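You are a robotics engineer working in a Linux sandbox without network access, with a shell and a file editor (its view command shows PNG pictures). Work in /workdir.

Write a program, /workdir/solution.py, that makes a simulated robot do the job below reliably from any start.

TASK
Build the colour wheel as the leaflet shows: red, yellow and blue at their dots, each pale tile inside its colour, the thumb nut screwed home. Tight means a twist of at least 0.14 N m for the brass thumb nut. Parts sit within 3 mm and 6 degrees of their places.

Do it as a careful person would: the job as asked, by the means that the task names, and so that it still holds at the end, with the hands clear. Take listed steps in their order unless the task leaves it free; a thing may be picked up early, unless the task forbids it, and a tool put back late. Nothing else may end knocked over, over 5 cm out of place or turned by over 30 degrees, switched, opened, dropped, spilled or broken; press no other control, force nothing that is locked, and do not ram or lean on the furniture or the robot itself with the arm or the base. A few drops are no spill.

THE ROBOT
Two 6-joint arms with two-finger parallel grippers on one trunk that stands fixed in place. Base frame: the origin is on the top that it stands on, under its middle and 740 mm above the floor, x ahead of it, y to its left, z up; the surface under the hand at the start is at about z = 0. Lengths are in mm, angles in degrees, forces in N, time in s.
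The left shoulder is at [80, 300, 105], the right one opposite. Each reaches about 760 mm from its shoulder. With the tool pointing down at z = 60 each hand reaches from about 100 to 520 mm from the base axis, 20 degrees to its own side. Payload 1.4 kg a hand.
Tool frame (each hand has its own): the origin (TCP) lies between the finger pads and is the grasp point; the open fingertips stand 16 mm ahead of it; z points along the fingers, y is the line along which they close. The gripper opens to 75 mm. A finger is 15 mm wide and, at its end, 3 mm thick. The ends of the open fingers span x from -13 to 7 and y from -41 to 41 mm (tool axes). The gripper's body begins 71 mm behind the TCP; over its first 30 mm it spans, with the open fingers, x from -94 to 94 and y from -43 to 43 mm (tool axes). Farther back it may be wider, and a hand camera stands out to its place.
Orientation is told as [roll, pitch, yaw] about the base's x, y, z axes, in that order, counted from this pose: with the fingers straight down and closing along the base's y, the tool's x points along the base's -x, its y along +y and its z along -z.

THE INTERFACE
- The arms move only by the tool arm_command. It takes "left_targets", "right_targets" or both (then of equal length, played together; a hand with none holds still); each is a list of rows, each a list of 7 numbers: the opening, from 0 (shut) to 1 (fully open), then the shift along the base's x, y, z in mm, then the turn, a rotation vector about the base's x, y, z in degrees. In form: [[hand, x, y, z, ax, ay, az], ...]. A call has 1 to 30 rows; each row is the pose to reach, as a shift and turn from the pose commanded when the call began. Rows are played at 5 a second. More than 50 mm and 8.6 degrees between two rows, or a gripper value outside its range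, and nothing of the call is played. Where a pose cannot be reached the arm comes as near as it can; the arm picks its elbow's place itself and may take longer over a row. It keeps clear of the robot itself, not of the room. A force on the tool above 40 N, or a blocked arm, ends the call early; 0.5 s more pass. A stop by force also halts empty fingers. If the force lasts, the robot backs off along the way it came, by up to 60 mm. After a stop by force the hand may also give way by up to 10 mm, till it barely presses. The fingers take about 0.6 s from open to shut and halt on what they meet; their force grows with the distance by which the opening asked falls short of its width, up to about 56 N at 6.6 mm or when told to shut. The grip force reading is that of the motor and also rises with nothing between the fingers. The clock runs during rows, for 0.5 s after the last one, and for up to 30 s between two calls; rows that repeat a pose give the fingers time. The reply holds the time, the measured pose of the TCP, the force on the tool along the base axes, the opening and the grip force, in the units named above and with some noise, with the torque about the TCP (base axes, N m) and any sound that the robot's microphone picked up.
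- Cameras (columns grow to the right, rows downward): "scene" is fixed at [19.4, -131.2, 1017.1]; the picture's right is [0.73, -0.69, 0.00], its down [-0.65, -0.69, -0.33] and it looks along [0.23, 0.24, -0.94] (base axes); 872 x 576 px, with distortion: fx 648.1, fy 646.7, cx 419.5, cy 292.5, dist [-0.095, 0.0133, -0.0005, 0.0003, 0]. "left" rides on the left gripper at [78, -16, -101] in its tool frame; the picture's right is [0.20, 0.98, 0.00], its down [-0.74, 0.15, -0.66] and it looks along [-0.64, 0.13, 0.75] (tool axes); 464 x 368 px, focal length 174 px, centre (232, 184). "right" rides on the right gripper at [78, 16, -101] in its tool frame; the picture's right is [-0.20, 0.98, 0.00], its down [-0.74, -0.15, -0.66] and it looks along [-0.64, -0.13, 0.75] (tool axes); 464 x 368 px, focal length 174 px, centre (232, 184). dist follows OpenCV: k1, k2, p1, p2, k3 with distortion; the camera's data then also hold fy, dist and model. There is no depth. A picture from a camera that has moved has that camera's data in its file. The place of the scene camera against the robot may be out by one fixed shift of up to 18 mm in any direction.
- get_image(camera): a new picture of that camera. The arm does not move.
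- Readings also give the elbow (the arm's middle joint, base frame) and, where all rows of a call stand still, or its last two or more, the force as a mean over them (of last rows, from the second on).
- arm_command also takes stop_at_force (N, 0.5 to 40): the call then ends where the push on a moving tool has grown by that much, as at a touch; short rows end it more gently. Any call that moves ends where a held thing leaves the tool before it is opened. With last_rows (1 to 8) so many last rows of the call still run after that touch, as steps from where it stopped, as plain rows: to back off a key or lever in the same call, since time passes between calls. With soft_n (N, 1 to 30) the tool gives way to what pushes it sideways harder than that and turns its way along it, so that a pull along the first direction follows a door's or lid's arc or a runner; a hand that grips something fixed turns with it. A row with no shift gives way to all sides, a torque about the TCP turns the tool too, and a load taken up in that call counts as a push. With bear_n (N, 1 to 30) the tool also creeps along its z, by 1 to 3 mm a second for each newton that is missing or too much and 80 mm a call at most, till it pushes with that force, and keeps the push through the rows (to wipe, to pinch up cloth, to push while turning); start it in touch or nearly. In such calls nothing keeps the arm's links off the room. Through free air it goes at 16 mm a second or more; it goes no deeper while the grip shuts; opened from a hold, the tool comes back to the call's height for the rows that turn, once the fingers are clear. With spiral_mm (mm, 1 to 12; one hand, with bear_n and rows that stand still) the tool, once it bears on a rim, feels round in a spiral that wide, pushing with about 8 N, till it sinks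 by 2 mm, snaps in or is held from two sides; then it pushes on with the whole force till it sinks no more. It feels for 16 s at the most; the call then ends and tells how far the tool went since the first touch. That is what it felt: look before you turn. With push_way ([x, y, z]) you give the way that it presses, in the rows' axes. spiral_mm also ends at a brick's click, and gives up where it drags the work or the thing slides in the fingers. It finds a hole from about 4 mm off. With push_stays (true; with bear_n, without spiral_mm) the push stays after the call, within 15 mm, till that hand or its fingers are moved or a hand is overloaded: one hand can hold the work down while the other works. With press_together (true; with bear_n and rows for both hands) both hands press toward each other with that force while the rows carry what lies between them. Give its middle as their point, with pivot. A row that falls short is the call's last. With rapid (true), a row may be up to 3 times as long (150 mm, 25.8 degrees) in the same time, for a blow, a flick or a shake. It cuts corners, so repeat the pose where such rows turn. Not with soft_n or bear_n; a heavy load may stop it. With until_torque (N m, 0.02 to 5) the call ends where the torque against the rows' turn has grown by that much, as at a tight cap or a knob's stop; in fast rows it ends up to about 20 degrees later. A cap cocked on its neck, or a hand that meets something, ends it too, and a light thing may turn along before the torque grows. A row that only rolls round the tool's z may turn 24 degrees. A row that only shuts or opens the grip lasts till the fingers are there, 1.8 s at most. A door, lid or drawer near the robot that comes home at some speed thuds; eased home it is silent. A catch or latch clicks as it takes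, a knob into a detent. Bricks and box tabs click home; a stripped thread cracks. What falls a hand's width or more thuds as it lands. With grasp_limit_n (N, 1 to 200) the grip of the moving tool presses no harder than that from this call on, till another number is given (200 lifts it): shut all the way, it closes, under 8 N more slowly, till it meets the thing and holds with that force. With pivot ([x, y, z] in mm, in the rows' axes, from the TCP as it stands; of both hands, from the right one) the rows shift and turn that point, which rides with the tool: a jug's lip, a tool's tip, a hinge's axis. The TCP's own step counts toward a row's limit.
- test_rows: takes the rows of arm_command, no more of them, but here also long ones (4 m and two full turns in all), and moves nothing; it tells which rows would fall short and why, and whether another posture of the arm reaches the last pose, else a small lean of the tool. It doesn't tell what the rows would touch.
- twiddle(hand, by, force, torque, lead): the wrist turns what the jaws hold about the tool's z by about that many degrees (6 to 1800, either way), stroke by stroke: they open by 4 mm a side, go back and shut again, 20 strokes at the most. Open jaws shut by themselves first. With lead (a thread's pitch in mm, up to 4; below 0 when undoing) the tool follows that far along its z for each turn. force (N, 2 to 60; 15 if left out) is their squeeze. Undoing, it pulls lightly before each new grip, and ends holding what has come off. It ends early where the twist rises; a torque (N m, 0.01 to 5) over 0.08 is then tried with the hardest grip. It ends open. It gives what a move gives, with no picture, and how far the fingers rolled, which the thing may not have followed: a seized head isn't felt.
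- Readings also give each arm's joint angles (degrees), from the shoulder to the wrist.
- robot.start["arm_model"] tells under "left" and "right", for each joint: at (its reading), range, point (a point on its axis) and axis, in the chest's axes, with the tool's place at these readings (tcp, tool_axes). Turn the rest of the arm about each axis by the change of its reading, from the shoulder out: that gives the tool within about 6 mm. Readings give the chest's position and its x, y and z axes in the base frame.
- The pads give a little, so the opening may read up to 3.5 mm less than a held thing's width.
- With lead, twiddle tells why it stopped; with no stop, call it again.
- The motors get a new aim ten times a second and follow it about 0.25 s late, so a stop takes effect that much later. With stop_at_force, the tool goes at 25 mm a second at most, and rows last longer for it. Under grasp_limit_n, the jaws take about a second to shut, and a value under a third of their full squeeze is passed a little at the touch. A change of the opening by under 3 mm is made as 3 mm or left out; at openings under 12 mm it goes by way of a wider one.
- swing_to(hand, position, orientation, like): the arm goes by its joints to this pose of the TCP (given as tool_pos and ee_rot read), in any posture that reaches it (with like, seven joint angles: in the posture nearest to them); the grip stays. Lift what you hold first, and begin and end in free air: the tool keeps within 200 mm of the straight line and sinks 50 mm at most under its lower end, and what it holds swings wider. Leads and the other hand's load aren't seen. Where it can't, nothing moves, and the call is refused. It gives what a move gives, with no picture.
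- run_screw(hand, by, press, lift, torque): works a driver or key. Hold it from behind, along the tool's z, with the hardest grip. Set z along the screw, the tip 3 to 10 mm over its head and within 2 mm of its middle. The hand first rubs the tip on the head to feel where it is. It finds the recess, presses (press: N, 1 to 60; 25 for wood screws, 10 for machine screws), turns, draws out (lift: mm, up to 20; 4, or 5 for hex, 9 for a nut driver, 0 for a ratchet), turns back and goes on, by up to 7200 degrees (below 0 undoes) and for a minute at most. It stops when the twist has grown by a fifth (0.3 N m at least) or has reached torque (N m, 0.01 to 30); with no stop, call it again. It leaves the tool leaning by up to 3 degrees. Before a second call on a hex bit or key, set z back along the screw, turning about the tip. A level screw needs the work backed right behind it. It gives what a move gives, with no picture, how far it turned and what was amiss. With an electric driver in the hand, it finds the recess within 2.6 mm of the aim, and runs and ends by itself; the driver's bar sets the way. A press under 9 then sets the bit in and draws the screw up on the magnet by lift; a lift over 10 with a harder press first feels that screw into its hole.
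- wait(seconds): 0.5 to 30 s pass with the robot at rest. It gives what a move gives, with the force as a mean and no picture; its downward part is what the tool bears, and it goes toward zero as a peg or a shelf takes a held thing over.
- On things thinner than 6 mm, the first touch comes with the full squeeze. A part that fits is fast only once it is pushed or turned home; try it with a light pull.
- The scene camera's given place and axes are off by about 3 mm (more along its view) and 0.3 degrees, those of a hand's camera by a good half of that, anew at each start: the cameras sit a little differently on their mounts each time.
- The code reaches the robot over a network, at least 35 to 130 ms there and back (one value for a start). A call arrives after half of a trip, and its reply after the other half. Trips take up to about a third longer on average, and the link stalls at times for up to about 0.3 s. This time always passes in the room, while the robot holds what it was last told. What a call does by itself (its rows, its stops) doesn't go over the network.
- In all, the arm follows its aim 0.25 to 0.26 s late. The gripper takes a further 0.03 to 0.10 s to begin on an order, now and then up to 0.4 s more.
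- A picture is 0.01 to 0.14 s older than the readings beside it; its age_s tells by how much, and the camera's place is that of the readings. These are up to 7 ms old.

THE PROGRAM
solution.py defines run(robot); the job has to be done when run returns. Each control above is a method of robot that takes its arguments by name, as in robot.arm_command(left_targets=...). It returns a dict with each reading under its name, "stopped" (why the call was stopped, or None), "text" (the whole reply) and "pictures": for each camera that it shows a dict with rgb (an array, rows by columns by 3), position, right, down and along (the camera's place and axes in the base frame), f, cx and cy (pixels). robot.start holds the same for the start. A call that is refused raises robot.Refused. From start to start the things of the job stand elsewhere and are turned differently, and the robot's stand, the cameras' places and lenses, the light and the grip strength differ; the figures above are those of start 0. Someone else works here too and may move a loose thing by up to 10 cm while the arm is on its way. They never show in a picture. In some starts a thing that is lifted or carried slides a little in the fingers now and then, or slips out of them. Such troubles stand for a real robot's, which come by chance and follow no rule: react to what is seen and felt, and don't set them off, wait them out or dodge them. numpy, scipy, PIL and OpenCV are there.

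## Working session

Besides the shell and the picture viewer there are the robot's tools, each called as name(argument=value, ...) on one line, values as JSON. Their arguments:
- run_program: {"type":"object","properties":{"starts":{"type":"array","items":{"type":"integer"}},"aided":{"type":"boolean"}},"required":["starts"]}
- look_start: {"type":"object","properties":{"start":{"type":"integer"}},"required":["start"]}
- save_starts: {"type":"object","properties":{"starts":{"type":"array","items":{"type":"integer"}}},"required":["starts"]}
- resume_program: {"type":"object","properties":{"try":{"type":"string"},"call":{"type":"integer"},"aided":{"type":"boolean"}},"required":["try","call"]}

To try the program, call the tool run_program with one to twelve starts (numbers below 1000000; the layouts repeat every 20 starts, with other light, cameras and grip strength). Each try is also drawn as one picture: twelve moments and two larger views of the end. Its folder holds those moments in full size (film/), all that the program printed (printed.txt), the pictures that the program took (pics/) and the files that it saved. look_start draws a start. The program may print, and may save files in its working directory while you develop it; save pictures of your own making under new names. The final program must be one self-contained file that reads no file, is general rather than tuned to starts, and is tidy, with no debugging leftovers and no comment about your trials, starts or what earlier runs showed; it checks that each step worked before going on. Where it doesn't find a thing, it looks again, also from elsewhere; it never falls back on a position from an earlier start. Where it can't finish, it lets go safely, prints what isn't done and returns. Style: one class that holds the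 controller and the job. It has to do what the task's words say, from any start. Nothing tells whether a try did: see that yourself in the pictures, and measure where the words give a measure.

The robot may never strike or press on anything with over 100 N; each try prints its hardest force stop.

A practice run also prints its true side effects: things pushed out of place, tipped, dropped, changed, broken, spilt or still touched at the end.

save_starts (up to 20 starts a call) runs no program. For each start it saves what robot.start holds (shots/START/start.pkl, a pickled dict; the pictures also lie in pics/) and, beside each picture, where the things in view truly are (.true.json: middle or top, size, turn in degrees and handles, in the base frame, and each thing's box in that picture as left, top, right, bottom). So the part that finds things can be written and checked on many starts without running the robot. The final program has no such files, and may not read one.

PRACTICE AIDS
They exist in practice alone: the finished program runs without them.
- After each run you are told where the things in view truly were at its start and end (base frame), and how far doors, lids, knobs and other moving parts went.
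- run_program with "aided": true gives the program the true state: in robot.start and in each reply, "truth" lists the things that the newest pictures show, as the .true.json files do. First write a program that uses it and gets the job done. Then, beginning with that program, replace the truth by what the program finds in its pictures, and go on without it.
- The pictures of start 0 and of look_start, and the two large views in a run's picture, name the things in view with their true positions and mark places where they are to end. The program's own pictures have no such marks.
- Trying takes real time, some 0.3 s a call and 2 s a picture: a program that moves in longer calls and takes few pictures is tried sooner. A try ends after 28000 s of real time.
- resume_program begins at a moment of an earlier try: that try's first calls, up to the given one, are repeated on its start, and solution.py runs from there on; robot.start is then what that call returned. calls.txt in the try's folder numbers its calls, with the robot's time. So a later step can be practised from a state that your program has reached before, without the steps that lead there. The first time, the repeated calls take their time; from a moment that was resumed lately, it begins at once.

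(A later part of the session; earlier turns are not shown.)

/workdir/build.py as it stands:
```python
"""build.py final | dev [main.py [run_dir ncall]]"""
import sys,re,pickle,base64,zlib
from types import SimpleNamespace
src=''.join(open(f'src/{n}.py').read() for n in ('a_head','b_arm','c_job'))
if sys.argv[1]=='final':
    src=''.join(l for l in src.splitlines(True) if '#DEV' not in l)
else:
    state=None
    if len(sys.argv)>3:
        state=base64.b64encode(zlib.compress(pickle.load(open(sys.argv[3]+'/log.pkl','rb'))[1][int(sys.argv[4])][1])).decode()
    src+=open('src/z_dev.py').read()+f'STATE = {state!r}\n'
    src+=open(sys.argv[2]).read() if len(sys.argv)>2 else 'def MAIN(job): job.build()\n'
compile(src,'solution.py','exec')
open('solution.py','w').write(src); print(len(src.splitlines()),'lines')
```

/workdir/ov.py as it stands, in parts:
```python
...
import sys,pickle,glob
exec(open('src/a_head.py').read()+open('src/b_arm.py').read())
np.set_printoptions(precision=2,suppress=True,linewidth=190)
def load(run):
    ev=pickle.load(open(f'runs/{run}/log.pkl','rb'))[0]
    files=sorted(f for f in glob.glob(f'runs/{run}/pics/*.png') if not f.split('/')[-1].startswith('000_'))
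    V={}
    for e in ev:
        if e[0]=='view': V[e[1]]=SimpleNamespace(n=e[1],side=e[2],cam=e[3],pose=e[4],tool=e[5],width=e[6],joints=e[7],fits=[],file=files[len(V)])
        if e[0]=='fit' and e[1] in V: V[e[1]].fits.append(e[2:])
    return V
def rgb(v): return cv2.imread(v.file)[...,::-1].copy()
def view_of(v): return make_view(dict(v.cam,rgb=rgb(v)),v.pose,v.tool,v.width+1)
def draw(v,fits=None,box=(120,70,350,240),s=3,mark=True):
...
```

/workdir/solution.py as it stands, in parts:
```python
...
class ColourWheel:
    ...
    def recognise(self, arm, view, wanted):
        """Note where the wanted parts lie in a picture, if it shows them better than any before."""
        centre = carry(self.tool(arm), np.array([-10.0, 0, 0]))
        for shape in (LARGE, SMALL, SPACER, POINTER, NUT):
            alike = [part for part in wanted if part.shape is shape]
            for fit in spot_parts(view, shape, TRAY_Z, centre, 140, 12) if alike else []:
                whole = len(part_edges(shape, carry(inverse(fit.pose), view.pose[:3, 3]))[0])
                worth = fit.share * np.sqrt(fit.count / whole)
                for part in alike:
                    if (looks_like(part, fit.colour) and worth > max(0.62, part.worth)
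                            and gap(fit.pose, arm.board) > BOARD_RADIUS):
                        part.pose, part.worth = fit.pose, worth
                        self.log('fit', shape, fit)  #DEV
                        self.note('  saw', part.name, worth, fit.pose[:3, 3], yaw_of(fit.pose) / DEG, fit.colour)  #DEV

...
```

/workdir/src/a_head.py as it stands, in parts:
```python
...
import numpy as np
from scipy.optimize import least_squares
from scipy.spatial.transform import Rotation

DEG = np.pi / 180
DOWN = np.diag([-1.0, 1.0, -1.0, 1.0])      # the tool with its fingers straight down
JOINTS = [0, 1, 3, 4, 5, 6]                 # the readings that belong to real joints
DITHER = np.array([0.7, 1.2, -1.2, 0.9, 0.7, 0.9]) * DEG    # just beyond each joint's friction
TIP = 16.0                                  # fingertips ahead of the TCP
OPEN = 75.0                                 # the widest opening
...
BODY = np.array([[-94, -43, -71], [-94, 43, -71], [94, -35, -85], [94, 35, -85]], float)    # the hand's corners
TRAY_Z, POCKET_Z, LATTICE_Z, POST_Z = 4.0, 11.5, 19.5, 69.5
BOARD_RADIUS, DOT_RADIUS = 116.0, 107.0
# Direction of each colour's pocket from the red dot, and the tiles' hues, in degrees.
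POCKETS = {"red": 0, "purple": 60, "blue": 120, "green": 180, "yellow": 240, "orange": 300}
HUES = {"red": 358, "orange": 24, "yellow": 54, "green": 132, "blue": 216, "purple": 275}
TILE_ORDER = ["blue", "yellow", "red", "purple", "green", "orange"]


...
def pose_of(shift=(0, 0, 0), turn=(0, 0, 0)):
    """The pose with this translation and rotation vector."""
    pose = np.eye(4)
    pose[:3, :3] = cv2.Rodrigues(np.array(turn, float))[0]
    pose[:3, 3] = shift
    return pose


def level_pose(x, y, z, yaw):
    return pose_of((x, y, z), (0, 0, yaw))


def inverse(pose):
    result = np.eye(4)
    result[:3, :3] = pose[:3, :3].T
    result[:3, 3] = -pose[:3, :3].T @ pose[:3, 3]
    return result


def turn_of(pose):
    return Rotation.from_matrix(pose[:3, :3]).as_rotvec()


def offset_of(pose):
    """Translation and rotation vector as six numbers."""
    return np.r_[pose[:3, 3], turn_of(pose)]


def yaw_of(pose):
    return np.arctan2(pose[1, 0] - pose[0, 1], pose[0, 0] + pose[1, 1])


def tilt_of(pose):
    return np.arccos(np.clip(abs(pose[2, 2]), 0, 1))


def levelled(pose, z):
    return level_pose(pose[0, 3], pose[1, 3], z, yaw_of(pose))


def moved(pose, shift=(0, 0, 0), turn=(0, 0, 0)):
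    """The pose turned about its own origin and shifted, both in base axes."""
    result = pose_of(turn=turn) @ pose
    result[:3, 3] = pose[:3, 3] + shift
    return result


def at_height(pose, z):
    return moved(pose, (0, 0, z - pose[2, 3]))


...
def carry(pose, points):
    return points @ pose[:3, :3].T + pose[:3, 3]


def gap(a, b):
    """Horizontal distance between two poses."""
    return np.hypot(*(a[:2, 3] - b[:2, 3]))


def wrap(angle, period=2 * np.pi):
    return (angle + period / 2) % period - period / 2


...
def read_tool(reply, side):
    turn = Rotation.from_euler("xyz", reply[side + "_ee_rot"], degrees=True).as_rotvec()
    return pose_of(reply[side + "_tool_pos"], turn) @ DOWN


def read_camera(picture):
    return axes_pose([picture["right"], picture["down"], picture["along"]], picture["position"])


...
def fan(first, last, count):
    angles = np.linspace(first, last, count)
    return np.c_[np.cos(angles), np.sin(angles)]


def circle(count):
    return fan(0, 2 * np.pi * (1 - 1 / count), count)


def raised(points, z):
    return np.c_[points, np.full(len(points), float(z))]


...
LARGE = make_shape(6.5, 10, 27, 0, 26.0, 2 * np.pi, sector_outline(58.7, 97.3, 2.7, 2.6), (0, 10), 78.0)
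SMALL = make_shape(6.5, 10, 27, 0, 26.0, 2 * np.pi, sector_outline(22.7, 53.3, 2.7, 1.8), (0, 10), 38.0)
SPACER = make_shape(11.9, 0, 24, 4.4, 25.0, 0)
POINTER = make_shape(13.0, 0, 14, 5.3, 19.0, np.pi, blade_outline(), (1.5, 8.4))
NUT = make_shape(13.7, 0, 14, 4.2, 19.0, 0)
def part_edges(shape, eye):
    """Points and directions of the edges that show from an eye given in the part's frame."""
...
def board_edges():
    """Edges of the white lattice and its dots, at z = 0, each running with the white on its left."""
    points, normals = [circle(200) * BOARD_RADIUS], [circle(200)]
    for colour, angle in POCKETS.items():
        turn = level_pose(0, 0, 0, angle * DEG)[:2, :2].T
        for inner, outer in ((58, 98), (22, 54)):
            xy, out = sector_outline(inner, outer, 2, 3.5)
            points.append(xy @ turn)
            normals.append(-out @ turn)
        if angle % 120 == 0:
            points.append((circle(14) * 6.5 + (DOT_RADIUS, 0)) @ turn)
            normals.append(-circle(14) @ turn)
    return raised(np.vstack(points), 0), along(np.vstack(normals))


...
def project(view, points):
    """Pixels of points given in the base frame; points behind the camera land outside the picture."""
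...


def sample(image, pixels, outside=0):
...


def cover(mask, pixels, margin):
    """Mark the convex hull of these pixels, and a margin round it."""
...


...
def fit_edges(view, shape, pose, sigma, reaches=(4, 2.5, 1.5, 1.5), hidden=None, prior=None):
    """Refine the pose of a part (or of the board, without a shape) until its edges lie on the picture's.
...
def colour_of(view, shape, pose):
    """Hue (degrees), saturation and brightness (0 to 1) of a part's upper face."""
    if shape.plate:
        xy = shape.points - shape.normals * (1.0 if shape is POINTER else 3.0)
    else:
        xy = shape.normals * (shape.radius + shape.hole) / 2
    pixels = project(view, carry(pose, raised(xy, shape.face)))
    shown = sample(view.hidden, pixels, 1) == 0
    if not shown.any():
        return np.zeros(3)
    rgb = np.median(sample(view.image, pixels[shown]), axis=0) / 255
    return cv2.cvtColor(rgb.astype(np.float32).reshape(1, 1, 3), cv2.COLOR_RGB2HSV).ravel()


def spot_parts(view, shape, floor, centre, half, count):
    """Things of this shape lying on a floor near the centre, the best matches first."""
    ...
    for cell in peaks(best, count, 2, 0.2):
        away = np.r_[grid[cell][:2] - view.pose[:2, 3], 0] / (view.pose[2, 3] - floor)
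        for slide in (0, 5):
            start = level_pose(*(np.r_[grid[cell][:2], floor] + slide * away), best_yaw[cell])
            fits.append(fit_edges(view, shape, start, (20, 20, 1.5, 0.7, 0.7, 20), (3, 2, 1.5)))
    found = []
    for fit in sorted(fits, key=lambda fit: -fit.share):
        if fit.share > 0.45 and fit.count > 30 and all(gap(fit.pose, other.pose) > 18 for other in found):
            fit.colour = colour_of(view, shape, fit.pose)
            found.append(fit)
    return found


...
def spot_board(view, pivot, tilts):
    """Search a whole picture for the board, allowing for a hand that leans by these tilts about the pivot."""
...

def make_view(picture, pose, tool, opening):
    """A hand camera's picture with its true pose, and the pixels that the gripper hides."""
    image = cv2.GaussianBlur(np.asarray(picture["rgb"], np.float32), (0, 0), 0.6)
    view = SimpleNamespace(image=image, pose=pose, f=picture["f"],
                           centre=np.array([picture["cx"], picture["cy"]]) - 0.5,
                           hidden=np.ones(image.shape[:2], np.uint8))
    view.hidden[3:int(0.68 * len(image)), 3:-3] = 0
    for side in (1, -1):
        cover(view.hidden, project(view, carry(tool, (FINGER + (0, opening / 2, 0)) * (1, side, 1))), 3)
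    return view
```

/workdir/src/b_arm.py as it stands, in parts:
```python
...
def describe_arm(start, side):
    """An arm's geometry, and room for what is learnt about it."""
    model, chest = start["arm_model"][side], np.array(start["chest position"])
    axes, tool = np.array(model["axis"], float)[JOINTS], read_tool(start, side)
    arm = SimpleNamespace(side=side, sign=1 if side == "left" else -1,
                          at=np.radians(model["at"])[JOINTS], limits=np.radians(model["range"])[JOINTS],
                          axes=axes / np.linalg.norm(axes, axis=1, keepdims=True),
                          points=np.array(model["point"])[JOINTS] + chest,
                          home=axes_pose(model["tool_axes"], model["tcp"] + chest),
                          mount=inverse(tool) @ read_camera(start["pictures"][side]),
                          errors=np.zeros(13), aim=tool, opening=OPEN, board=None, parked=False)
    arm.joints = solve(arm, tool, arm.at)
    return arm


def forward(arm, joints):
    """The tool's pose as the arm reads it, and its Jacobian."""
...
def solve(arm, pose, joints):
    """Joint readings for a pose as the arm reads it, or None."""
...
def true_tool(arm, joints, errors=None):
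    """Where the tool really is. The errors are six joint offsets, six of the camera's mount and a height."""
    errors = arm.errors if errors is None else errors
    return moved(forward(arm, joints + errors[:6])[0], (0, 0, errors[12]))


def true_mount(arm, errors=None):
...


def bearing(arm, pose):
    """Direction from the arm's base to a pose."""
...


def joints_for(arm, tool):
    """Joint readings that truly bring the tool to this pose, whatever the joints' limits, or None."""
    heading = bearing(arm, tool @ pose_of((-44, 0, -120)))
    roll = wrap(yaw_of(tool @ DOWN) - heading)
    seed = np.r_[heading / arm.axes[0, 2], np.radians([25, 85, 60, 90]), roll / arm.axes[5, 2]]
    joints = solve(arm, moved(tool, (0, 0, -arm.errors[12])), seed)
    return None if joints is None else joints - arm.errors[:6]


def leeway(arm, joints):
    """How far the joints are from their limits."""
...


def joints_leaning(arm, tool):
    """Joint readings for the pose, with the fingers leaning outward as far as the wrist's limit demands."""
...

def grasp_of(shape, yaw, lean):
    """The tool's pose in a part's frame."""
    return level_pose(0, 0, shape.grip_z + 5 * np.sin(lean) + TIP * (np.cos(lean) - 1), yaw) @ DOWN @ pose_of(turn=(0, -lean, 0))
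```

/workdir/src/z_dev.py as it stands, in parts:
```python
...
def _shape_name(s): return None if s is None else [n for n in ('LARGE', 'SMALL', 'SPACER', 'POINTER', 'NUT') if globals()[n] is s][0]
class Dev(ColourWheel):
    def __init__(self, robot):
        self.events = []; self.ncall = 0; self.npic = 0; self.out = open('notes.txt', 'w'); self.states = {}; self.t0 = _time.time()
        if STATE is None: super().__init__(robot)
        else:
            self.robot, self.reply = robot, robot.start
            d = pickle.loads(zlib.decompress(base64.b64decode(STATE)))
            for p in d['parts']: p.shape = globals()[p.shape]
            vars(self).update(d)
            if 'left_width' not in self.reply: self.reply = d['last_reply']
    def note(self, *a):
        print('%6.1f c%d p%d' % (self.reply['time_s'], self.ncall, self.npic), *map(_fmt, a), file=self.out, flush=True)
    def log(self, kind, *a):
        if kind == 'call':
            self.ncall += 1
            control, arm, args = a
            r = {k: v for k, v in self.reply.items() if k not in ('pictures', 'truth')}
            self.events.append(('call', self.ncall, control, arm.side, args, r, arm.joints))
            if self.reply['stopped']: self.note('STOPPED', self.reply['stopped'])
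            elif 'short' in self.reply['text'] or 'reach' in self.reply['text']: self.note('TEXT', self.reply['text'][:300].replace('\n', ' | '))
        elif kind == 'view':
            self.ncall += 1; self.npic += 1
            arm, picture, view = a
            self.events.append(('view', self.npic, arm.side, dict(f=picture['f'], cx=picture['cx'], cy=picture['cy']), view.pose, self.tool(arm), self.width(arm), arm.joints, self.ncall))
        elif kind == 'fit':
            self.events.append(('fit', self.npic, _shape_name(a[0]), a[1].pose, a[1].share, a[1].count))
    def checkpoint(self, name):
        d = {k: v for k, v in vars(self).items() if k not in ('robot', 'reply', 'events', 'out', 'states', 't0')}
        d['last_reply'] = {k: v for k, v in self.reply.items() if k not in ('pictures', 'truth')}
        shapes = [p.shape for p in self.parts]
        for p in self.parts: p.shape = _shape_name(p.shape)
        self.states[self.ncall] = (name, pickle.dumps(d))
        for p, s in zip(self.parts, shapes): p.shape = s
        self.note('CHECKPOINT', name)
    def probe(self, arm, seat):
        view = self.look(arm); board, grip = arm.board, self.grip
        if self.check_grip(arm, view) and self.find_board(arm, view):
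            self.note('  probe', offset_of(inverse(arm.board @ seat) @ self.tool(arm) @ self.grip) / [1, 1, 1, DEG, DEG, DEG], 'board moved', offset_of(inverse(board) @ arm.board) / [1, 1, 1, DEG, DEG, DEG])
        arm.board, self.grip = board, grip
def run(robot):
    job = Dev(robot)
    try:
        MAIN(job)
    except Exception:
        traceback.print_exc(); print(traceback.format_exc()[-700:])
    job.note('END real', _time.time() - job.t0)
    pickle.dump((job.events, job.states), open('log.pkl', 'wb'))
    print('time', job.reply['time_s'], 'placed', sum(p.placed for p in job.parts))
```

View /workdir/tmp/a.png

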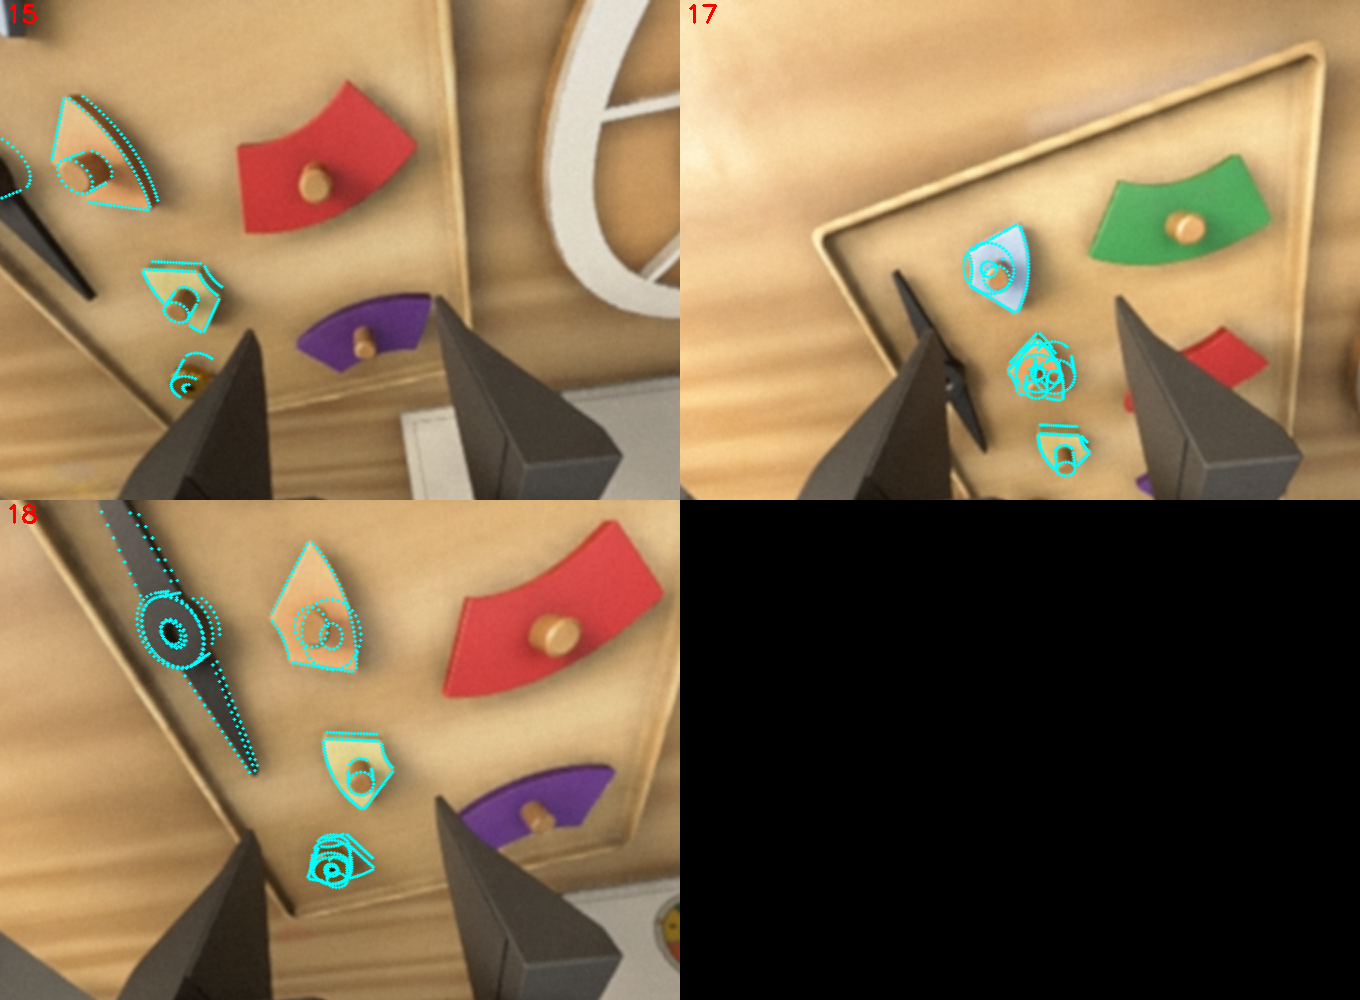

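```bash
cd /workdir && cp -r src src_v1 && python3 - <<'EOF'
import re
a=open('src/a_head.py').read()
a=a.replace("from scipy.optimize import least_squares\n","from scipy.optimize import least_squares, linear_sum_assignment\n")
a=a.replace("""TIP = 16.0 ""","""STIFFNESS = np.array([80, 80, 80, 10, 10, 10]) * 1000.0     # of the joints, in N mm per radian
TIP = 16.0 """)
a=a.replace('''# Direction of each colour's pocket from the red dot, and the tiles' hues, in degrees.
POCKETS = {"red": 0, "purple": 60, "blue": 120, "green": 180, "yellow": 240, "orange": 300}
HUES = {"red": 358, "orange": 24, "yellow": 54, "green": 132, "blue": 216, "purple": 275}
TILE_ORDER = ["blue", "yellow", "red", "purple", "green", "orange"]
''','''# The colours in the leaflet's order: the pockets' direction from the red dot (degrees), and the hue
# and saturation of the large and of the pale tile.
COLOURS = {"blue": (120, (219, 0.65), (219, 0.25)), "yellow": (240, (52, 0.7), (51, 0.3)),
           "red": (0, (358, 0.72), (0, 0.25)), "purple": (60, (277, 0.52), (275, 0.2)),
           "green": (180, (130, 0.52), (115, 0.2)), "orange": (300, (22, 0.75), (30, 0.42))}
POINTER_YAW = 300 * DEG
# How a tile goes into its pocket. Each stage: outward and upward of its seat (mm), inner edge down
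# and twist (degrees), push inward and downward (N), rows. The first is where it is lined up.
TIPPING = [(3.5, 17.0, 10, 0.0, 0.0, 0.0, 0),
           (3.5, 6.5, 10, 0.0, 0.0, 0.6, 5),
           (-0.7, 6.5, 10, 0.0, 2.0, 0.5, 8),
           (-0.7, 4.0, 7, 1.5, 2.0, 1.0, 3),
           (-0.7, 2.0, 4, -1.5, 2.0, 1.5, 4),
           (0.0, 0.0, 0, 0.0, 0.0, 2.5, 4)]
''')
a=a.replace("    for colour, angle in POCKETS.items():\n","    for angle in range(0, 360, 60):\n")
a=a.replace('''    rgb = np.median(sample(view.image, pixels[shown]), axis=0) / 255
''','''    rgb = np.median(sample(view.image, pixels[shown]), axis=0) / view.white / 255
''')
a=a.replace('''            fit.colour = colour_of(view, shape, fit.pose)
''','''            whole = len(part_edges(shape, carry(inverse(fit.pose), view.pose[:3, 3]))[0])
            fit.shape, fit.worth = shape, fit.share * np.sqrt(min(1, fit.count / whole))
            fit.colour = colour_of(view, shape, fit.pose)
''')
a=a.replace('''def make_view(picture, pose, tool, opening):
    """A hand camera's picture with its true pose, and the pixels that the gripper hides."""''','''def rim_colours(view, board):
    """Samples of the board's white rim."""
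    pixels = project(view, carry(board, raised(circle(90) * DOT_RADIUS, 0)))
    return sample(view.image, pixels)[sample(view.hidden, pixels, 1) == 0]


def white_of(samples):
    """A camera's colour cast, from samples of something white that aren't overexposed."""
    samples = samples[np.argsort(samples.max(1))]
    samples = samples[:max(40, (samples.max(1) < 250).sum())]
    return np.median(samples / samples.max(1, keepdims=True), axis=0)


def hide(view, shape, pose, margin):
    """Mark the pixels that a part hides."""
    for outline, heights in ((circle(16) * shape.radius, (shape.foot, shape.top)), (shape.points, shape.plate)):
        if heights:
            corners = np.vstack([raised(outline, z) for z in heights])
            cover(view.hidden, project(view, carry(pose, corners)), margin)


def make_view(picture, pose, tool, opening, white):
    """A hand camera's picture with its true pose, and the pixels that the gripper hides."""''')
a=a.replace('''pose=pose, f=picture["f"],''','''pose=pose, f=picture["f"], white=white,''')
open('src/a_head.py','w').write(a)
b=open('src/b_arm.py').read()
b=b.replace('''                          errors=np.zeros(13), aim=tool, opening=OPEN, board=None, parked=False)
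    arm.joints = solve(arm, tool, arm.at)
''','''                          errors=np.zeros(15), white=np.ones(3), aim=tool, opening=OPEN, board=None, parked=True)
    arm.joints = solve(arm, tool, arm.at)
''')
b=b.replace('''six of the camera's mount and a height."""''','''six of the camera's mount and a shift."""''')
b=b.replace("(0, 0, errors[12]))","errors[12:])").replace("moved(tool, (0, 0, -arm.errors[12]))","moved(tool, -arm.errors[12:])")
b=b.replace('''def grasp_of(shape, yaw, lean):
    """The tool's pose in a part's frame."""
    return level_pose(0, 0, shape.grip_z + 5 * np.sin(lean) + TIP * (np.cos(lean) - 1), yaw) @ DOWN @ pose_of(turn=(0, -lean, 0))
''','''def joints_pushing(arm, tool, force):
    """The joints' aim with which the tool, held at this pose, pushes with this force."""
    joints = joints_leaning(arm, tool)
    return None if joints is None else joints + forward(arm, joints)[1][:3].T @ force / STIFFNESS


def upright(x, y, z, yaw, lean=0.0):
    """A tool pose with the fingers down, or leaning away from the camera."""
    return level_pose(x, y, z, yaw) @ DOWN @ pose_of(turn=(0, -lean, 0))
''')
open('src/b_arm.py','w').write(b)
o=open('ov.py').read().replace("v.tool,v.width+1)","v.tool,v.width+1,v.cam.get('white',np.ones(3)))"); open('ov.py','w').write(o)
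z=open('src/z_dev.py').read().replace("cy=picture['cy'])","cy=picture['cy'], white=arm.white)")
z=z.replace("traceback.print_exc(); print(traceback.format_exc()[-700:])","job.note(traceback.format_exc()); print(traceback.format_exc()[-300:])")
z=z.replace("            for p in d['parts']: p.shape = globals()[p.shape]\n","            for p in d['parts']:\n                p.shape = globals()[p.shape]\n                if p.seen is not None: p.seen.shape = p.shape\n")
z=z[:z.index("    def probe")]+z[z.index("def run(robot)"):]
open('src/z_dev.py','w').write(z)
EOF
cat > src/c_job.py <<'EOF'


# ----------------------------------------------------------------------------------------- the parts

def list_parts():
    """The parts in the leaflet's order, each with its colour and its seat in the board's frame."""
    def part(name, shape, tint, seat):
        return SimpleNamespace(name=name, shape=shape, tint=tint, seat=seat, seen=None, placed=False)

    parts = [part(f"{kind} {name} tile", shape, tints[k],
                  level_pose(0, 0, POCKET_Z - LATTICE_Z, angle * DEG) @ pose_of((shape.seat_radius, 0, 0)))
             for k, (kind, shape) in enumerate((("large", LARGE), ("pale", SMALL)))
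             for name, (angle, *tints) in COLOURS.items()]
    z = 0.0
    for name, shape, tint in (("spacer", SPACER, (29, 0.48)), ("pointer", POINTER, None),
                              ("thumb nut", NUT, (41, 0.79))):
        parts.append(part(name, shape, tint, level_pose(0, 0, z, POINTER_YAW)))
        z += shape.top
    return parts


def colour_misfit(part, colour):
    """How far a hue, saturation and brightness are from a part's; up to about 16 it may be that part."""
    hue, saturation, value = colour
    if part.tint is None:
        return (max(0, value - 0.3) / 0.06) ** 2
    spread = 16 if 90 < part.tint[0] < 320 else 8
    return (wrap(hue - part.tint[0], 360) / spread) ** 2 + ((saturation - part.tint[1]) / 0.09) ** 2


def tipped(out, up, tilt, twist):
    return pose_of((out, 0, up), (0, -tilt * DEG, twist * DEG))


def entry_of(part):
    """The pose, in the frame of its seat, in which a part is lined up."""
    if part.shape.hole:
        return pose_of((0, 0, POST_Z - LATTICE_Z - part.seat[2, 3] + 6))
    return tipped(*TIPPING[0][:4])


def grasp_of(shape, yaw, lean, height=None):
    """The tool's pose in a part's frame; a leaning hand keeps its fingertips at the same height."""
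    tips = shape.grip_z - TIP if height is None else height
    return upright(0, 0, tips + TIP * np.cos(lean) + 5 * np.sin(lean), yaw, lean)


class ColourWheel:
    """The controller of both arms, and the job."""

    def __init__(self, robot):
        self.robot, self.reply = robot, robot.start
        self.arms = [describe_arm(robot.start, side) for side in ("left", "right")]
        self.parts = list_parts()
        self.held, self.grip = None, None       # the part in hand, and its pose in the tool's frame
        self.homes = []                         # where the parts lay at first

    # ---------------------------------------------------------------------------------------- moving

    def call(self, control, arm, **arguments):
        self.reply = getattr(self.robot, control)(**arguments)
        read = np.radians(self.reply[arm.side + "_joint angles"])[JOINTS]
        arm.joints = solve(arm, read_tool(self.reply, arm.side), read)
        self.log('call', control, arm, arguments)  #DEV

    def width(self, arm):
        return self.reply[arm.side + "_width"]

    def tool(self, arm):
        return true_tool(arm, arm.joints)

    def play(self, arm, path, **options):
        """Send an arm along these joint readings, about one row for each. False if it was stopped."""
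        poses = [arm.aim]
        for joints in path:
            last, pose = poses[-1], forward(arm, joints)[0]
            shift, turn = pose[:3, 3] - last[:3, 3], turn_of(pose @ inverse(last))
            steps = int(max(np.linalg.norm(shift) / 48, np.linalg.norm(turn) / (8.3 * DEG))) + 1
            poses += [moved(last, shift * k / steps, turn * k / steps) for k in range(1, steps + 1)]
        poses.pop(0)
        while poses:
            rows = []
            while poses and len(rows) < 30:
                turn = turn_of(poses[0] @ inverse(arm.aim)) / DEG
                if np.linalg.norm(turn) > 165:
                    break
                last = poses.pop(0)
                rows.append(np.r_[arm.opening / OPEN, last[:3, 3] - arm.aim[:3, 3], turn].tolist())
            self.call("arm_command", arm, **{arm.side + "_targets": rows}, **options)
            arm.aim = last
            if self.reply["stopped"]:
                arm.aim = read_tool(self.reply, arm.side)
                return False
        return True

    def ease_along(self, arm, legs, fade=10):
        """Short moves, each a pose, the push there and a number of rows, with a dither against sticking."""
        path = [solve(arm, arm.aim, arm.joints)]
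        for pose, force, rows in legs:
            goal = joints_pushing(arm, pose, np.array(force, float))
            if goal is None:
                return False
            path += list(np.linspace(path[-1], goal, rows + 1)[1:])
        path = path[1:] + path[-1:] * fade
        done = self.play(arm, [joints + DITHER * (-1) ** k * min(1, (len(path) - 1 - k) / fade)
                               for k, joints in enumerate(path)])
        self.note('ease miss', np.r_[self.tool(arm)[:3, 3] - pose[:3, 3], turn_of(self.tool(arm) @ inverse(pose)) / DEG], 'F', self.reply[arm.side + '_force'])  #DEV
        return done

    def ease_to(self, arm, tool):
        """A short move through free air, from which the arm's lag is learnt."""
        distance = np.linalg.norm(tool[:3, 3] - self.tool(arm)[:3, 3])
        if self.ease_along(arm, [(tool, (0, 0, 0), int(distance / 7) + 1)]):
            read = read_tool(self.reply, arm.side)
            lag = read[:3, 3] - arm.aim[:3, 3]
            arm.aim = moved(arm.aim, np.where(abs(lag) > 4, 0.8, [0.5, 0.5, 0.2]) * lag,
                            0.4 * turn_of(read @ inverse(arm.aim)))

    def touch_down(self, arm, tool):
        """Lower the hand till it rests lightly on something that is expected at this pose."""
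        for beyond in (7, 12):
            self.ease_along(arm, [(moved(tool, (0, 0, -beyond)), (0, 0, 0), 5)], 6)
            if self.tool(arm)[2, 3] > tool[2, 3] - beyond + 5:
                return True
        return False

    def vertical(self, arm, start, z, pace=20.0):
        """Joint readings that take the tool from a pose straight up or down to a height."""
        heights = np.linspace(start[2, 3], z, int(abs(z - start[2, 3]) / pace) + 2)[1:]
        return [joints_leaning(arm, at_height(start, height)) for height in heights]

    def cruising_height(self, arm, tool):
        """The TCP height at which the hand and its load pass over the knobs and, near it, over the post."""
        below, span = (self.held.shape.grip_z, max(50, self.held.shape.span)) if self.held else (16, 50)
        near = np.clip((span + 80 - gap(tool, arm.board)) / 50, 0, 1) if arm.board is not None else 1
        return below + 54 + 36 * near

    def travel(self, arm, goal):
        """Up, across and down to a tool pose. False if the arm didn't get there."""
        if arm.parked:
            for other in self.arms:
                if not other.parked:
                    self.park(other)
        arm.parked = False
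        here = self.tool(arm)
        above = [at_height(pose, max(pose[2, 3], self.cruising_height(arm, pose))) for pose in (here, goal)]
        first, last = (joints_leaning(arm, pose) for pose in above)
        if first is None or last is None:
            return False
        path = self.vertical(arm, here, above[0][2, 3]) + [first]
        steps = int(max(gap(here, goal) / 32, abs(last - first).max() / (7 * DEG))) + 2
        for share in np.linspace(0, 1, steps + 1)[1:]:
            pose = true_tool(arm, first + (last - first) * share)
            pose[0, 3] = min(pose[0, 3], max(here[0, 3], goal[0, 3]) + 5)
            z = (1 - share) * above[0][2, 3] + share * above[1][2, 3]
            path.append(joints_leaning(arm, at_height(pose, max(z, self.cruising_height(arm, pose)))))
        path += [last] + self.vertical(arm, above[1], goal[2, 3])
        self.play(arm, [joints for joints in path + path[-1:] if joints is not None])
        return np.linalg.norm(self.tool(arm)[:3, 3] - goal[:3, 3]) < 16

    def rise(self, arm, by, pace=10.0):
        here = self.tool(arm)
        path = self.vertical(arm, here, here[2, 3] + by, pace)
        self.play(arm, [joints for joints in path + path[-1:] if joints is not None])

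    def set_jaws(self, arm, opening, **options):
        arm.opening = opening
        self.call("arm_command", arm, **{arm.side + "_targets": [[opening / OPEN, 0, 0, 0, 0, 0, 0]] * 2}, **options)

    def park(self, arm):
        """Move a hand out of the other one's way."""
        arm.parked = False
        self.travel(arm, upright(330, arm.sign * 450, 120, arm.sign * 0.4))
        arm.parked = True

    # --------------------------------------------------------------------------------------- looking

    def look(self, arm):
        picture = self.robot.get_image(camera=arm.side)["pictures"][arm.side]
        arm.joints = solve(arm, read_camera(picture) @ inverse(arm.mount), arm.joints)
        tool = self.tool(arm)
        view = make_view(picture, tool @ true_mount(arm), tool, self.width(arm) + 1, arm.white)
        self.log('view', arm, picture, view)  #DEV
        return view

    def fit_board(self, view, pose, spread):
        """Refine the board's pose on the edges that its tiles leave in sight."""
        view = SimpleNamespace(**{**vars(view), "hidden": view.hidden.copy()})
        for part in self.parts:
            if part.placed:
                hide(view, part.shape, pose @ part.seat @ pose_of((0, 0, 4)), 1)
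        sigma = (10, 10, 4 * spread, spread, spread, 10)
        fit = fit_edges(view, None, levelled(pose, LATTICE_Z), sigma, (6, 4, 2.5, 1.5, 1.5))
        self.note('board', fit.share, fit.count, fit.pose[:3, 3], turn_of(fit.pose) / DEG)  #DEV
        self.log('fit', None, fit)  #DEV
        return fit.pose if fit.share > 0.6 and fit.count > 70 else None

    def find_board(self, arm, view, spread=0.5):
        """Bring the board's pose up to date from a picture; spread is how far (degrees) the hand may lean."""
        pose = self.fit_board(view, arm.board, spread)
        if pose is None:
            self.note('BOARD LOST')  #DEV
            fit = spot_board(view, self.tool(arm)[:3, 3], [np.zeros(2)])
            pose = None if fit is None else self.fit_board(view, fit.pose, spread)
            if pose is None:
                return False
            change = levelled(pose, LATTICE_Z) @ inverse(levelled(arm.board, LATTICE_Z))
            for other in self.arms:
                other.board = None if other.board is None else change @ other.board
        arm.board = pose
        return True

    def viewpoint(self, arm, target, turn, lean, z=125):
        """A tool pose that looks at a target, turned by so much from the arm's own heading."""
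        yaw = bearing(arm, target) + turn
        place = target[:2, 3] - (40 + 200 * lean) * np.array([np.cos(yaw), np.sin(yaw)])
        base = arm.points[0, :2]
        radius = np.linalg.norm(place - base)
        return upright(*(base + (place - base) * np.clip(radius, 210, 390) / radius), z, yaw, lean)

    def fit_errors(self, arm, sightings, touched=False):
        """Choose the arm's errors so that all sightings show one level board. Gives the worst misfit."""
        spread = np.r_[np.array([0.6, 0.6, 0.6, 4, 3, 2]) * DEG, [2] * 3, [0.15 * DEG] * 3]
        noise = np.array([0.8, 0.8, 0.5, 0.1 * DEG, 0.1 * DEG, 0.2 * DEG])

        def boards(errors):
            return [true_tool(arm, joints, errors) @ true_mount(arm, errors) @ seen for joints, seen in sightings]

        def misfits(values):
            errors, board = values[:15], inverse(level_pose(*values[15:17], LATTICE_Z, values[17]))
            tip = carry(inverse(true_mount(arm, errors) @ sightings[-1][1]), np.array([0, 0, TIP]))
            at_home = true_tool(arm, arm.at, errors)[:3, 3] - arm.home[:3, 3]
            return np.concatenate([offset_of(board @ pose) / noise for pose in boards(errors)]
                                  + [[touched * tip[2] / 0.2], errors[:12] / spread, at_home / (3, 3, 12)])

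        last = boards(arm.errors)[-1]
        result = least_squares(misfits, np.r_[arm.errors, last[:2, 3], yaw_of(last)], x_scale="jac")
        arm.errors = result.x[:15]
        arm.board = boards(arm.errors)[-1]
        self.note('calib', arm.side, arm.errors[:6] / DEG, arm.errors[6:9], arm.errors[12:], 'worst', abs(result.fun[:-15]).max(), 'board', arm.board[:3, 3], yaw_of(arm.board) / DEG)  #DEV
        return abs(result.fun[:-15]).max()

    def calibrate(self, arm):
        """Learn an arm's errors and its camera's colour cast from several views of the board."""
        tilts = [np.array([a, b]) * DEG for a in (-4, 0, 4) for b in (-4, 0, 4)]
        for x, y in ((310, 100), (260, 40), (330, 180), (240, 140)):
            self.travel(arm, upright(x, arm.sign * y, 140, -arm.sign * 0.4))
            view = self.look(arm)
            fit = spot_board(view, self.tool(arm)[:3, 3], tilts)
            if fit is None:
                continue
            sightings, whites = [(arm.joints, inverse(view.pose) @ fit.pose)], [rim_colours(view, fit.pose)]
            worst = self.fit_errors(arm, sightings)
            for turn, lean, z in ((75, 0, 125), (0, -12, 110), (-75, 0, 125), (0, 18, 125)):
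                self.travel(arm, self.viewpoint(arm, arm.board, turn * DEG, lean * DEG, z))
                view = self.look(arm)
                if self.find_board(arm, view, 3 / len(sightings)):
                    sightings.append((arm.joints, inverse(view.pose) @ arm.board))
                    whites.append(rim_colours(view, arm.board))
                    worst = self.fit_errors(arm, sightings)
            arm.white = white_of(np.vstack(whites))
            self.note('white', arm.white)  #DEV
            if len(sightings) >= 4 and worst < 5 and self.touch_rim(arm):
                sightings.append((arm.joints, inverse(self.tool(arm) @ true_mount(arm)) @ arm.board))
                worst = self.fit_errors(arm, sightings, True)
                self.rise(arm, 30)
                if worst < 5:
                    return
        raise RuntimeError("the board can't be found")

    def touch_rim(self, arm):
        """Rest the shut fingertips on the board's rim and look at the board from there."""
        heading = bearing(arm, arm.board)
        x, y = arm.board[:2, 3] - DOT_RADIUS * np.array([np.cos(heading), np.sin(heading)])
        tool = upright(x, y, LATTICE_Z + TIP, heading)
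        arm.opening = 0
        self.travel(arm, moved(tool, (0, 0, 20)))
        self.ease_to(arm, moved(tool, (0, 0, 9)))
        done = self.touch_down(arm, tool) and self.find_board(arm, self.look(arm))
        self.note('rim', done, (inverse(arm.board) @ self.tool(arm))[:3, 3])  #DEV
        return done

    def recognise(self, arm, view):
        """Add the loose things in a picture to those seen before, and share them all out among the parts."""
        loose = [part for part in self.parts if not part.placed]
        centre = carry(self.tool(arm), np.array([-10.0, 0, 0]))
        fits = [part.seen for part in loose if part.seen]
        for shape in (LARGE, SMALL, SPACER, POINTER, NUT):
            alike = [part for part in loose if part.shape is shape]
            fits += [fit for fit in (spot_parts(view, shape, TRAY_Z, centre, 140, 12) if alike else [])
                     if fit.worth > (0.5 if shape is NUT else 0.62) and gap(fit.pose, arm.board) > BOARD_RADIUS
                     and min(colour_misfit(part, fit.colour) for part in alike) < 16]
        things = []
        for fit in sorted(fits, key=lambda fit: -fit.worth):
            if all(gap(fit.pose, other.pose) > 22 for other in things):
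                things.append(fit)
        costs = np.full((len(loose), len(things)), 30.0)
        for k, part in enumerate(loose):
            before = part.seen  #DEV
            part.seen = None
            part.before = before  #DEV
            for n, fit in enumerate(things):
                if fit.shape is part.shape and colour_misfit(part, fit.colour) < 16:
                    costs[k, n] = colour_misfit(part, fit.colour) + 20 * (1 - fit.worth)
        for k, n in zip(*linear_sum_assignment(costs)):
            if costs[k, n] < 30:
                loose[k].seen = things[n]
                if loose[k].before is not things[n]: self.log('fit', things[n].shape, things[n]); self.note('  saw', loose[k].name, things[n].worth, things[n].pose[:3, 3], yaw_of(things[n].pose) / DEG, things[n].colour, colour_misfit(loose[k], things[n].colour))  #DEV
        for part in loose: part.before = None  #DEV

    def survey(self, arm):
        """Look over the tray on this arm's side of the board."""
        middle = arm.board[1, 3] + arm.sign * 265
        arm.opening = OPEN
        for x, y, lean in ((380, -50, 0), (250, -50, -12), (250, 50, -12), (380, 50, 0)):
            self.travel(arm, upright(x, middle + arm.sign * y, 90, 0, lean * DEG))
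            self.recognise(arm, self.look(arm))

    def search(self, part, near):
        """Look for a part all over the table, first near a place."""
        self.note('SEARCH', part.name)  #DEV
        part.seen = None
        places = [np.array([x, y]) for x in (200, 310, 420) for y in range(-480, 481, 120)]
        for x, y in sorted(places, key=lambda place: np.linalg.norm(place - near)):
            arm = self.arms[int(y < 0)]
            arm.opening = OPEN
            self.travel(arm, self.viewpoint(arm, level_pose(x + 20, y, 0, 0), 0, -8 * DEG, 90))
            self.recognise(arm, self.look(arm))
            if part.seen:
                return
        raise RuntimeError(f"the {part.name} can't be found")

    # -------------------------------------------------------------------------------------- planning

    def strain(self, arm, tool):
        """How awkward a tool pose is: near a joint's limit, the arm's base, the mast or the leaflet."""
        corners = carry(tool, BODY)
        if (np.linalg.norm(corners[:, :2] - arm.points[0, :2], axis=1).min() < 85
                or np.linalg.norm(corners[:, :2], axis=1).min() < 60):
            return np.inf
        room = leeway(arm, joints_for(arm, tool))
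        overhang = (corners[:, 0] - 0.55 * corners[:, 2]).max() - np.sort(np.array(self.homes)[:, 0])[-2] - 35
        return (7 * DEG / room) ** 2 + max(0, overhang) / 5 if room > 3.5 * DEG else np.inf

    def grasps(self, shape):
        """Ways to hold a part, each with a cost, the upright ones first."""
        yaws = np.arange(-180, 180, 15)
        if shape is SMALL:
            yaws = yaws[abs(yaws) < 110]
        if shape is POINTER:
            yaws = [0, 180]
        return [(grasp_of(shape, yaw * DEG, lean * DEG), (lean / 11) ** 2)
                for lean in (0, 10, 20, 30) for yaw in yaws]

    def best_move(self, part, source, targets, entry, upright_only=False):
        """The cheapest (cost, arm, grasp, target) that takes a part from a pose to one of an arm's targets."""
        best = (np.inf, None, None, None)
        for arm in self.arms:
            for grasp, cost in self.grasps(part.shape):
                if cost >= best[0] or (cost and upright_only):
                    break
                cost += self.strain(arm, moved(source @ grasp, (0, 0, 20)))
                for target in targets(arm):
                    total = cost
                    for pose in (target @ entry, target):
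                        total += self.strain(arm, pose @ grasp) / 2 if total < best[0] else 0
                    if total < best[0]:
                        best = (total, arm, grasp, target)
        return best

    def alike_poses(self, shape, pose):
        """The poses in which a part looks the same."""
        return [pose @ level_pose(0, 0, 0, yaw) for yaw in np.arange(0, 2 * np.pi - 1e-6, shape.period or np.pi / 6)]

    def free_spot(self, part):
        """The roomiest place on the table between the mast and the board."""
        board = self.arms[0].board[:2, 3]
        others = self.homes + [other.seen.pose[:2, 3] for other in self.parts
                               if other.seen and other is not part and not other.placed]

        def room(place):
            return min(np.linalg.norm(place) - 60, np.linalg.norm(place - board) - BOARD_RADIUS,
                       np.linalg.norm(others - place, axis=1).min() - 70, 75) + place[0] / 50

        return max((np.array([x, y]) for x in range(110, 250, 10) for y in range(-100, 101, 10)), key=room)

    def plan(self, part):
        """The arm, grasp and target for a part's next move, and whether that only sets it down on the way."""
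        def direct(source):
            return self.best_move(part, source, lambda arm: self.alike_poses(part.shape, arm.board @ part.seat),
                                  entry_of(part), part.shape is NUT)

        cost, *move = direct(part.seen.pose)
        relay = False
        if cost > 4:
            x, y = self.free_spot(part)
            for yaw in np.arange(0, part.shape.period or 1e-3, np.pi / 6):
                stops = self.alike_poses(part.shape, level_pose(x, y, 0, yaw))
                onward = direct(stops[0])[0] + 3.5
                if onward < cost:
                    first, *way = self.best_move(part, part.seen.pose, lambda arm: stops, pose_of((0, 0, 15)))
                    if first + onward < cost:
                        cost, move, relay = first + onward, way, True
        if cost == np.inf:
            raise RuntimeError(f"the {part.name} is out of reach")
        self.note('PLAN', part.name, move[0].side, 'cost', cost, 'yaw', yaw_of(move[1] @ DOWN) / DEG, 'lean', tilt_of(move[1]) / DEG, 'relay', relay)  #DEV
        return (*move, relay)

    # -------------------------------------------------------------------------------------- handling

    def refit(self, view, part):
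        """Bring a lying part's pose up to date if it is still about where it was."""
        fit = fit_edges(view, part.shape, part.seen.pose, (8, 8, 1.5, 0.7, 0.7, 8), (6, 4, 2.5, 1.5, 1.5))
        colour = colour_of(view, part.shape, fit.pose)
        self.note('refit', fit.share, fit.count, offset_of(inverse(part.seen.pose) @ fit.pose)[:3], 'z', fit.pose[2, 3], colour, colour_misfit(part, colour))  #DEV
        self.log('fit', part.shape, fit)  #DEV
        if fit.share < (0.5 if part.shape is NUT else 0.62) or fit.count < 30 or colour_misfit(part, colour) > 25:
            return False
        part.seen.pose = levelled(fit.pose, fit.pose[2, 3])
        return True

    def pick(self, arm, part, grasp):
        """Take a part from where it lies. False if it has to be tried anew."""
        shape = part.shape
        arm.opening = 2 * shape.radius + 11
        self.travel(arm, moved(part.seen.pose @ grasp, (0, 0, 32)))
        view = self.look(arm)
        if not self.refit(view, part):
            last, part.seen = part.seen.pose, None
            self.recognise(arm, view)
            if not part.seen:
                self.search(part, last[:2, 3])
            return False
        for _ in range(3):
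            self.ease_to(arm, moved(part.seen.pose @ grasp, (0, 0, 8)))
            if not self.refit(self.look(arm), part):
                self.rise(arm, 30)
                return False
            if gap(self.tool(arm), part.seen.pose @ grasp) < 2.5:
                break
        lying = part.seen.pose.copy()
        resting = moved(grasp, (0, 0, shape.foot + TIP - shape.grip_z))
        touched = self.touch_down(arm, lying @ resting)
        lying[2, 3] = self.tool(arm)[2, 3] - resting[2, 3]
        if shape.hole:
            self.ease_to(arm, lying @ grasp)
        self.set_jaws(arm, 0)
        grip = inverse(self.tool(arm)) @ lying
        self.note('shut', self.width(arm), 'touched', touched, 'z', lying[2, 3], 'seen', part.seen.pose[2, 3], 'off', (grasp @ grip)[:3, 3])  #DEV
        grip[1, 3] = 0
        self.held, self.grip = part, grip
        if self.holding(arm):
            self.rise(arm, 30)
            if self.check_grip(arm, self.look(arm)):
                return True
        self.let_go(arm)
        return False

    def holding(self, arm):
        return abs(self.width(arm) + 1.5 - 2 * self.held.shape.radius) < 4

    def let_go(self, arm):
        """Open the jaws a little and draw them up."""
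        part, self.held = self.held, None
        part.seen.pose = levelled(self.tool(arm) @ self.grip, min(TRAY_Z, (self.tool(arm) @ self.grip)[2, 3]))
        self.set_jaws(arm, 2 * part.shape.radius + 11)
        self.rise(arm, 30)

    def check_grip(self, arm, view):
        """Measure how the held part sits in the fingers, and hide it in the view. False if it's gone."""
        shape, tool = self.held.shape, self.tool(arm)
        if not self.holding(arm):
            self.note('LOST', self.width(arm))  #DEV
            return False
        fit = fit_edges(view, shape, tool @ self.grip, (4, 4, 0.3, 0.4, 0.4, 8))
        loose = fit_edges(view, shape, tool @ self.grip, (4, 4, 5, 3, 8, 8), (6, 4, 2.5, 1.5, 1.5))  #DEV
        self.log('fit', shape, fit)  #DEV
        self.note('grip', fit.share, fit.count, 'change', offset_of(inverse(tool @ self.grip) @ fit.pose) / [1, 1, 1, DEG, DEG, DEG], 'at', (inverse(tool) @ fit.pose)[:3, 3], 'loose', loose.share, offset_of(inverse(tool @ self.grip) @ loose.pose) / [1, 1, 1, DEG, DEG, DEG])  #DEV
        self.grip = inverse(tool) @ fit.pose
        hide(view, shape, fit.pose, 3)
        return True

    def hand_for(self, pose):
        """The tool pose that holds the part in this pose."""
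        return pose @ inverse(self.grip)

    def held_offset(self, arm, pose):
        """How far the held part is from a pose, in that pose's axes."""
        return offset_of(inverse(pose) @ self.tool(arm) @ self.grip)

    def set_down(self, arm, target):
        self.travel(arm, self.hand_for(moved(target, (0, 0, 15))))
        if self.holding(arm):
            self.touch_down(arm, self.hand_for(target))
        self.let_go(arm)

    def line_up(self, arm, entry):
        """Hold the part at a pose in the board's frame, going by pictures that show both. False if either is lost."""
        for _ in range(6):
            goal = self.hand_for(arm.board @ entry)
            far = gap(goal, self.tool(arm)) > 15
            if far:
                self.travel(arm, moved(goal, (0, 0, 8)))
            else:
                self.ease_to(arm, goal)
            view = self.look(arm)
            if not self.check_grip(arm, view) or not self.find_board(arm, view):
                return False
            miss = self.held_offset(arm, arm.board @ entry)
            self.note('lineup', miss / [1, 1, 1, DEG, DEG, DEG])  #DEV
            if not far and np.hypot(*miss[:2]) < 1.8:
                return True
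        return True

    def tip_in(self, arm, seat):
        """Dip a tile's inner edge into its pocket, slide it against the inner wall and lay it flat."""
        self.ease_along(arm, [(self.hand_for(seat @ tipped(*place)), seat[:3, :3] @ (-inward, 0, -down), rows)
                              for *place, inward, down, rows in TIPPING[1:]], 6)
        self.note('TIPPED', self.held.name, self.held_offset(arm, seat) / [1, 1, 1, DEG, DEG, DEG])  #DEV
        return self.held_offset(arm, seat)[2] < 2.5

    def slip_on(self, arm, seat):
        """Feel a part onto the post in a small spiral and lower it."""
        top = entry_of(self.held)[2, 3] - 6
        legs = [(self.hand_for(seat @ pose_of((0, 0, top))), (0, 0, -0.8), 5)]
        legs += [(self.hand_for(seat @ pose_of((*(ray * radius), top))), (0, 0, -0.8), 2)
                 for ray, radius in zip(fan(0, 3 * np.pi, 7), np.linspace(1.5, 3.5, 7))]
        legs += [(self.hand_for(seat @ pose_of((0, 0, top - 10))), (0, 0, 0), 5)]
        self.ease_along(arm, legs, 6)
        self.note('SLIPPED', self.held.name, top, self.held_offset(arm, seat) / [1, 1, 1, DEG, DEG, DEG])  #DEV
        if self.held.shape is NUT: self.checkpoint('nut on'); raise RuntimeError('stop')  #DEV
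        if self.held_offset(arm, seat)[2] > top - 4:
            return False
        self.ease_along(arm, [(self.hand_for(seat @ pose_of((0, 0, top / 3))), (0, 0, 0), 6),
                              (self.hand_for(seat), (0, 0, -2.5), 6)], 6)
        self.note('LOWERED', self.held.name, self.held_offset(arm, seat) / [1, 1, 1, DEG, DEG, DEG])  #DEV
        return self.held_offset(arm, seat)[2] < 3

    def insert(self, arm, target):
        """Bring the held part to its seat and leave it there; failing that, set it down."""
        part = self.held
        seat = inverse(arm.board) @ target
        for _ in range(6):
            if not self.line_up(arm, seat @ entry_of(part)):
                break
            if part.shape is NUT: self.checkpoint('nut above')  #DEV
            if (self.slip_on if part.shape.hole else self.tip_in)(arm, arm.board @ seat):
                self.let_go(arm)
                return True
            self.rise(arm, entry_of(part)[2, 3] - self.held_offset(arm, arm.board @ seat)[2], 4)
        raise RuntimeError(f"the {part.name} doesn't go in")

    def install(self, part):
        for _ in range(8):
            if not part.seen:
                self.search(part, self.arms[0].board[:2, 3])
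            arm, grasp, target, relay = self.plan(part)
            if not self.pick(arm, part, grasp):
                continue
            if relay:
                self.set_down(arm, target)
            elif self.insert(arm, target):
                part.placed, part.seen = True, None
                return
        raise RuntimeError(f"the {part.name} isn't in its place")

    def build(self):
        for arm in self.arms:
            self.calibrate(arm)
            self.survey(arm)
        for part in self.parts:
            if not part.seen:
                self.search(part, self.arms[0].board[:2, 3])
        self.homes = [part.seen.pose[:2, 3] for part in self.parts if part.seen]
        for part in self.parts:
            self.checkpoint('before ' + part.name)  #DEV
            self.install(part)


def run(robot):
    ColourWheel(robot).build()
EOF
python3 - <<'EOF'
z=open('/workdir/src/z_dev.py').read()
z=z.replace("""        for p in self.parts: p.shape = _shape_name(p.shape)
""","""        for p in self.parts:
            p.shape = _shape_name(p.shape)
            if p.seen is not None: p.seen.shape = None
""").replace("""        for p, s in zip(self.parts, shapes): p.shape = s
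""","""        for p, s in zip(self.parts, shapes):
            p.shape = s
            if p.seen is not None: p.seen.shape = s
""")
open('/workdir/src/z_dev.py','w').write(z)
EOF
python3 build.py dev && python3 - <<'EOF'
import pickle,sys,time,numpy as np
sys.path.insert(0,'/workdir')
import solution as S
from types import SimpleNamespace
st=pickle.load(open('/workdir/shots/0/start.pkl','rb'))
class R:
    start=st
job=S.ColourWheel(R); job.note=lambda *a:print(*a); job.log=lambda *a:None
for a in job.arms: a.board=S.level_pose(374,117,19.5,0)
job.homes=[np.array([480,300.])]*3
for k,(x,y) in ((0,(360,427)),(6,(249,-227)),(12,(470,310)),(13,(300,-288)),(14,(448,-279))):
    p=job.parts[k]; p.seen=SimpleNamespace(pose=S.level_pose(x,y,4,0.2)); t=time.time(); job.plan(p); print(time.time()-t)
EOF
```

```text
1207 lines
PLAN large blue tile left cost 0.16029655227677142 yaw -59.99999999999999 lean 0.0 relay False
0.2572965621948242
PLAN pale blue tile right cost 3.4285478622901575 yaw -59.99999999999999 lean 19.999999999999993 relay False
0.6393859386444092
PLAN spacer left cost 0.26256061829884847 yaw 90.0 lean 0.0 relay False
0.3885784149169922
PLAN pointer right cost 3.9460624308027006 yaw 0.0 lean 0.0 relay True
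0.4256160259246826
PLAN thumb nut right cost 3.8706421234325137 yaw 90.0 lean 0.0 relay True
3.1331627368927
```

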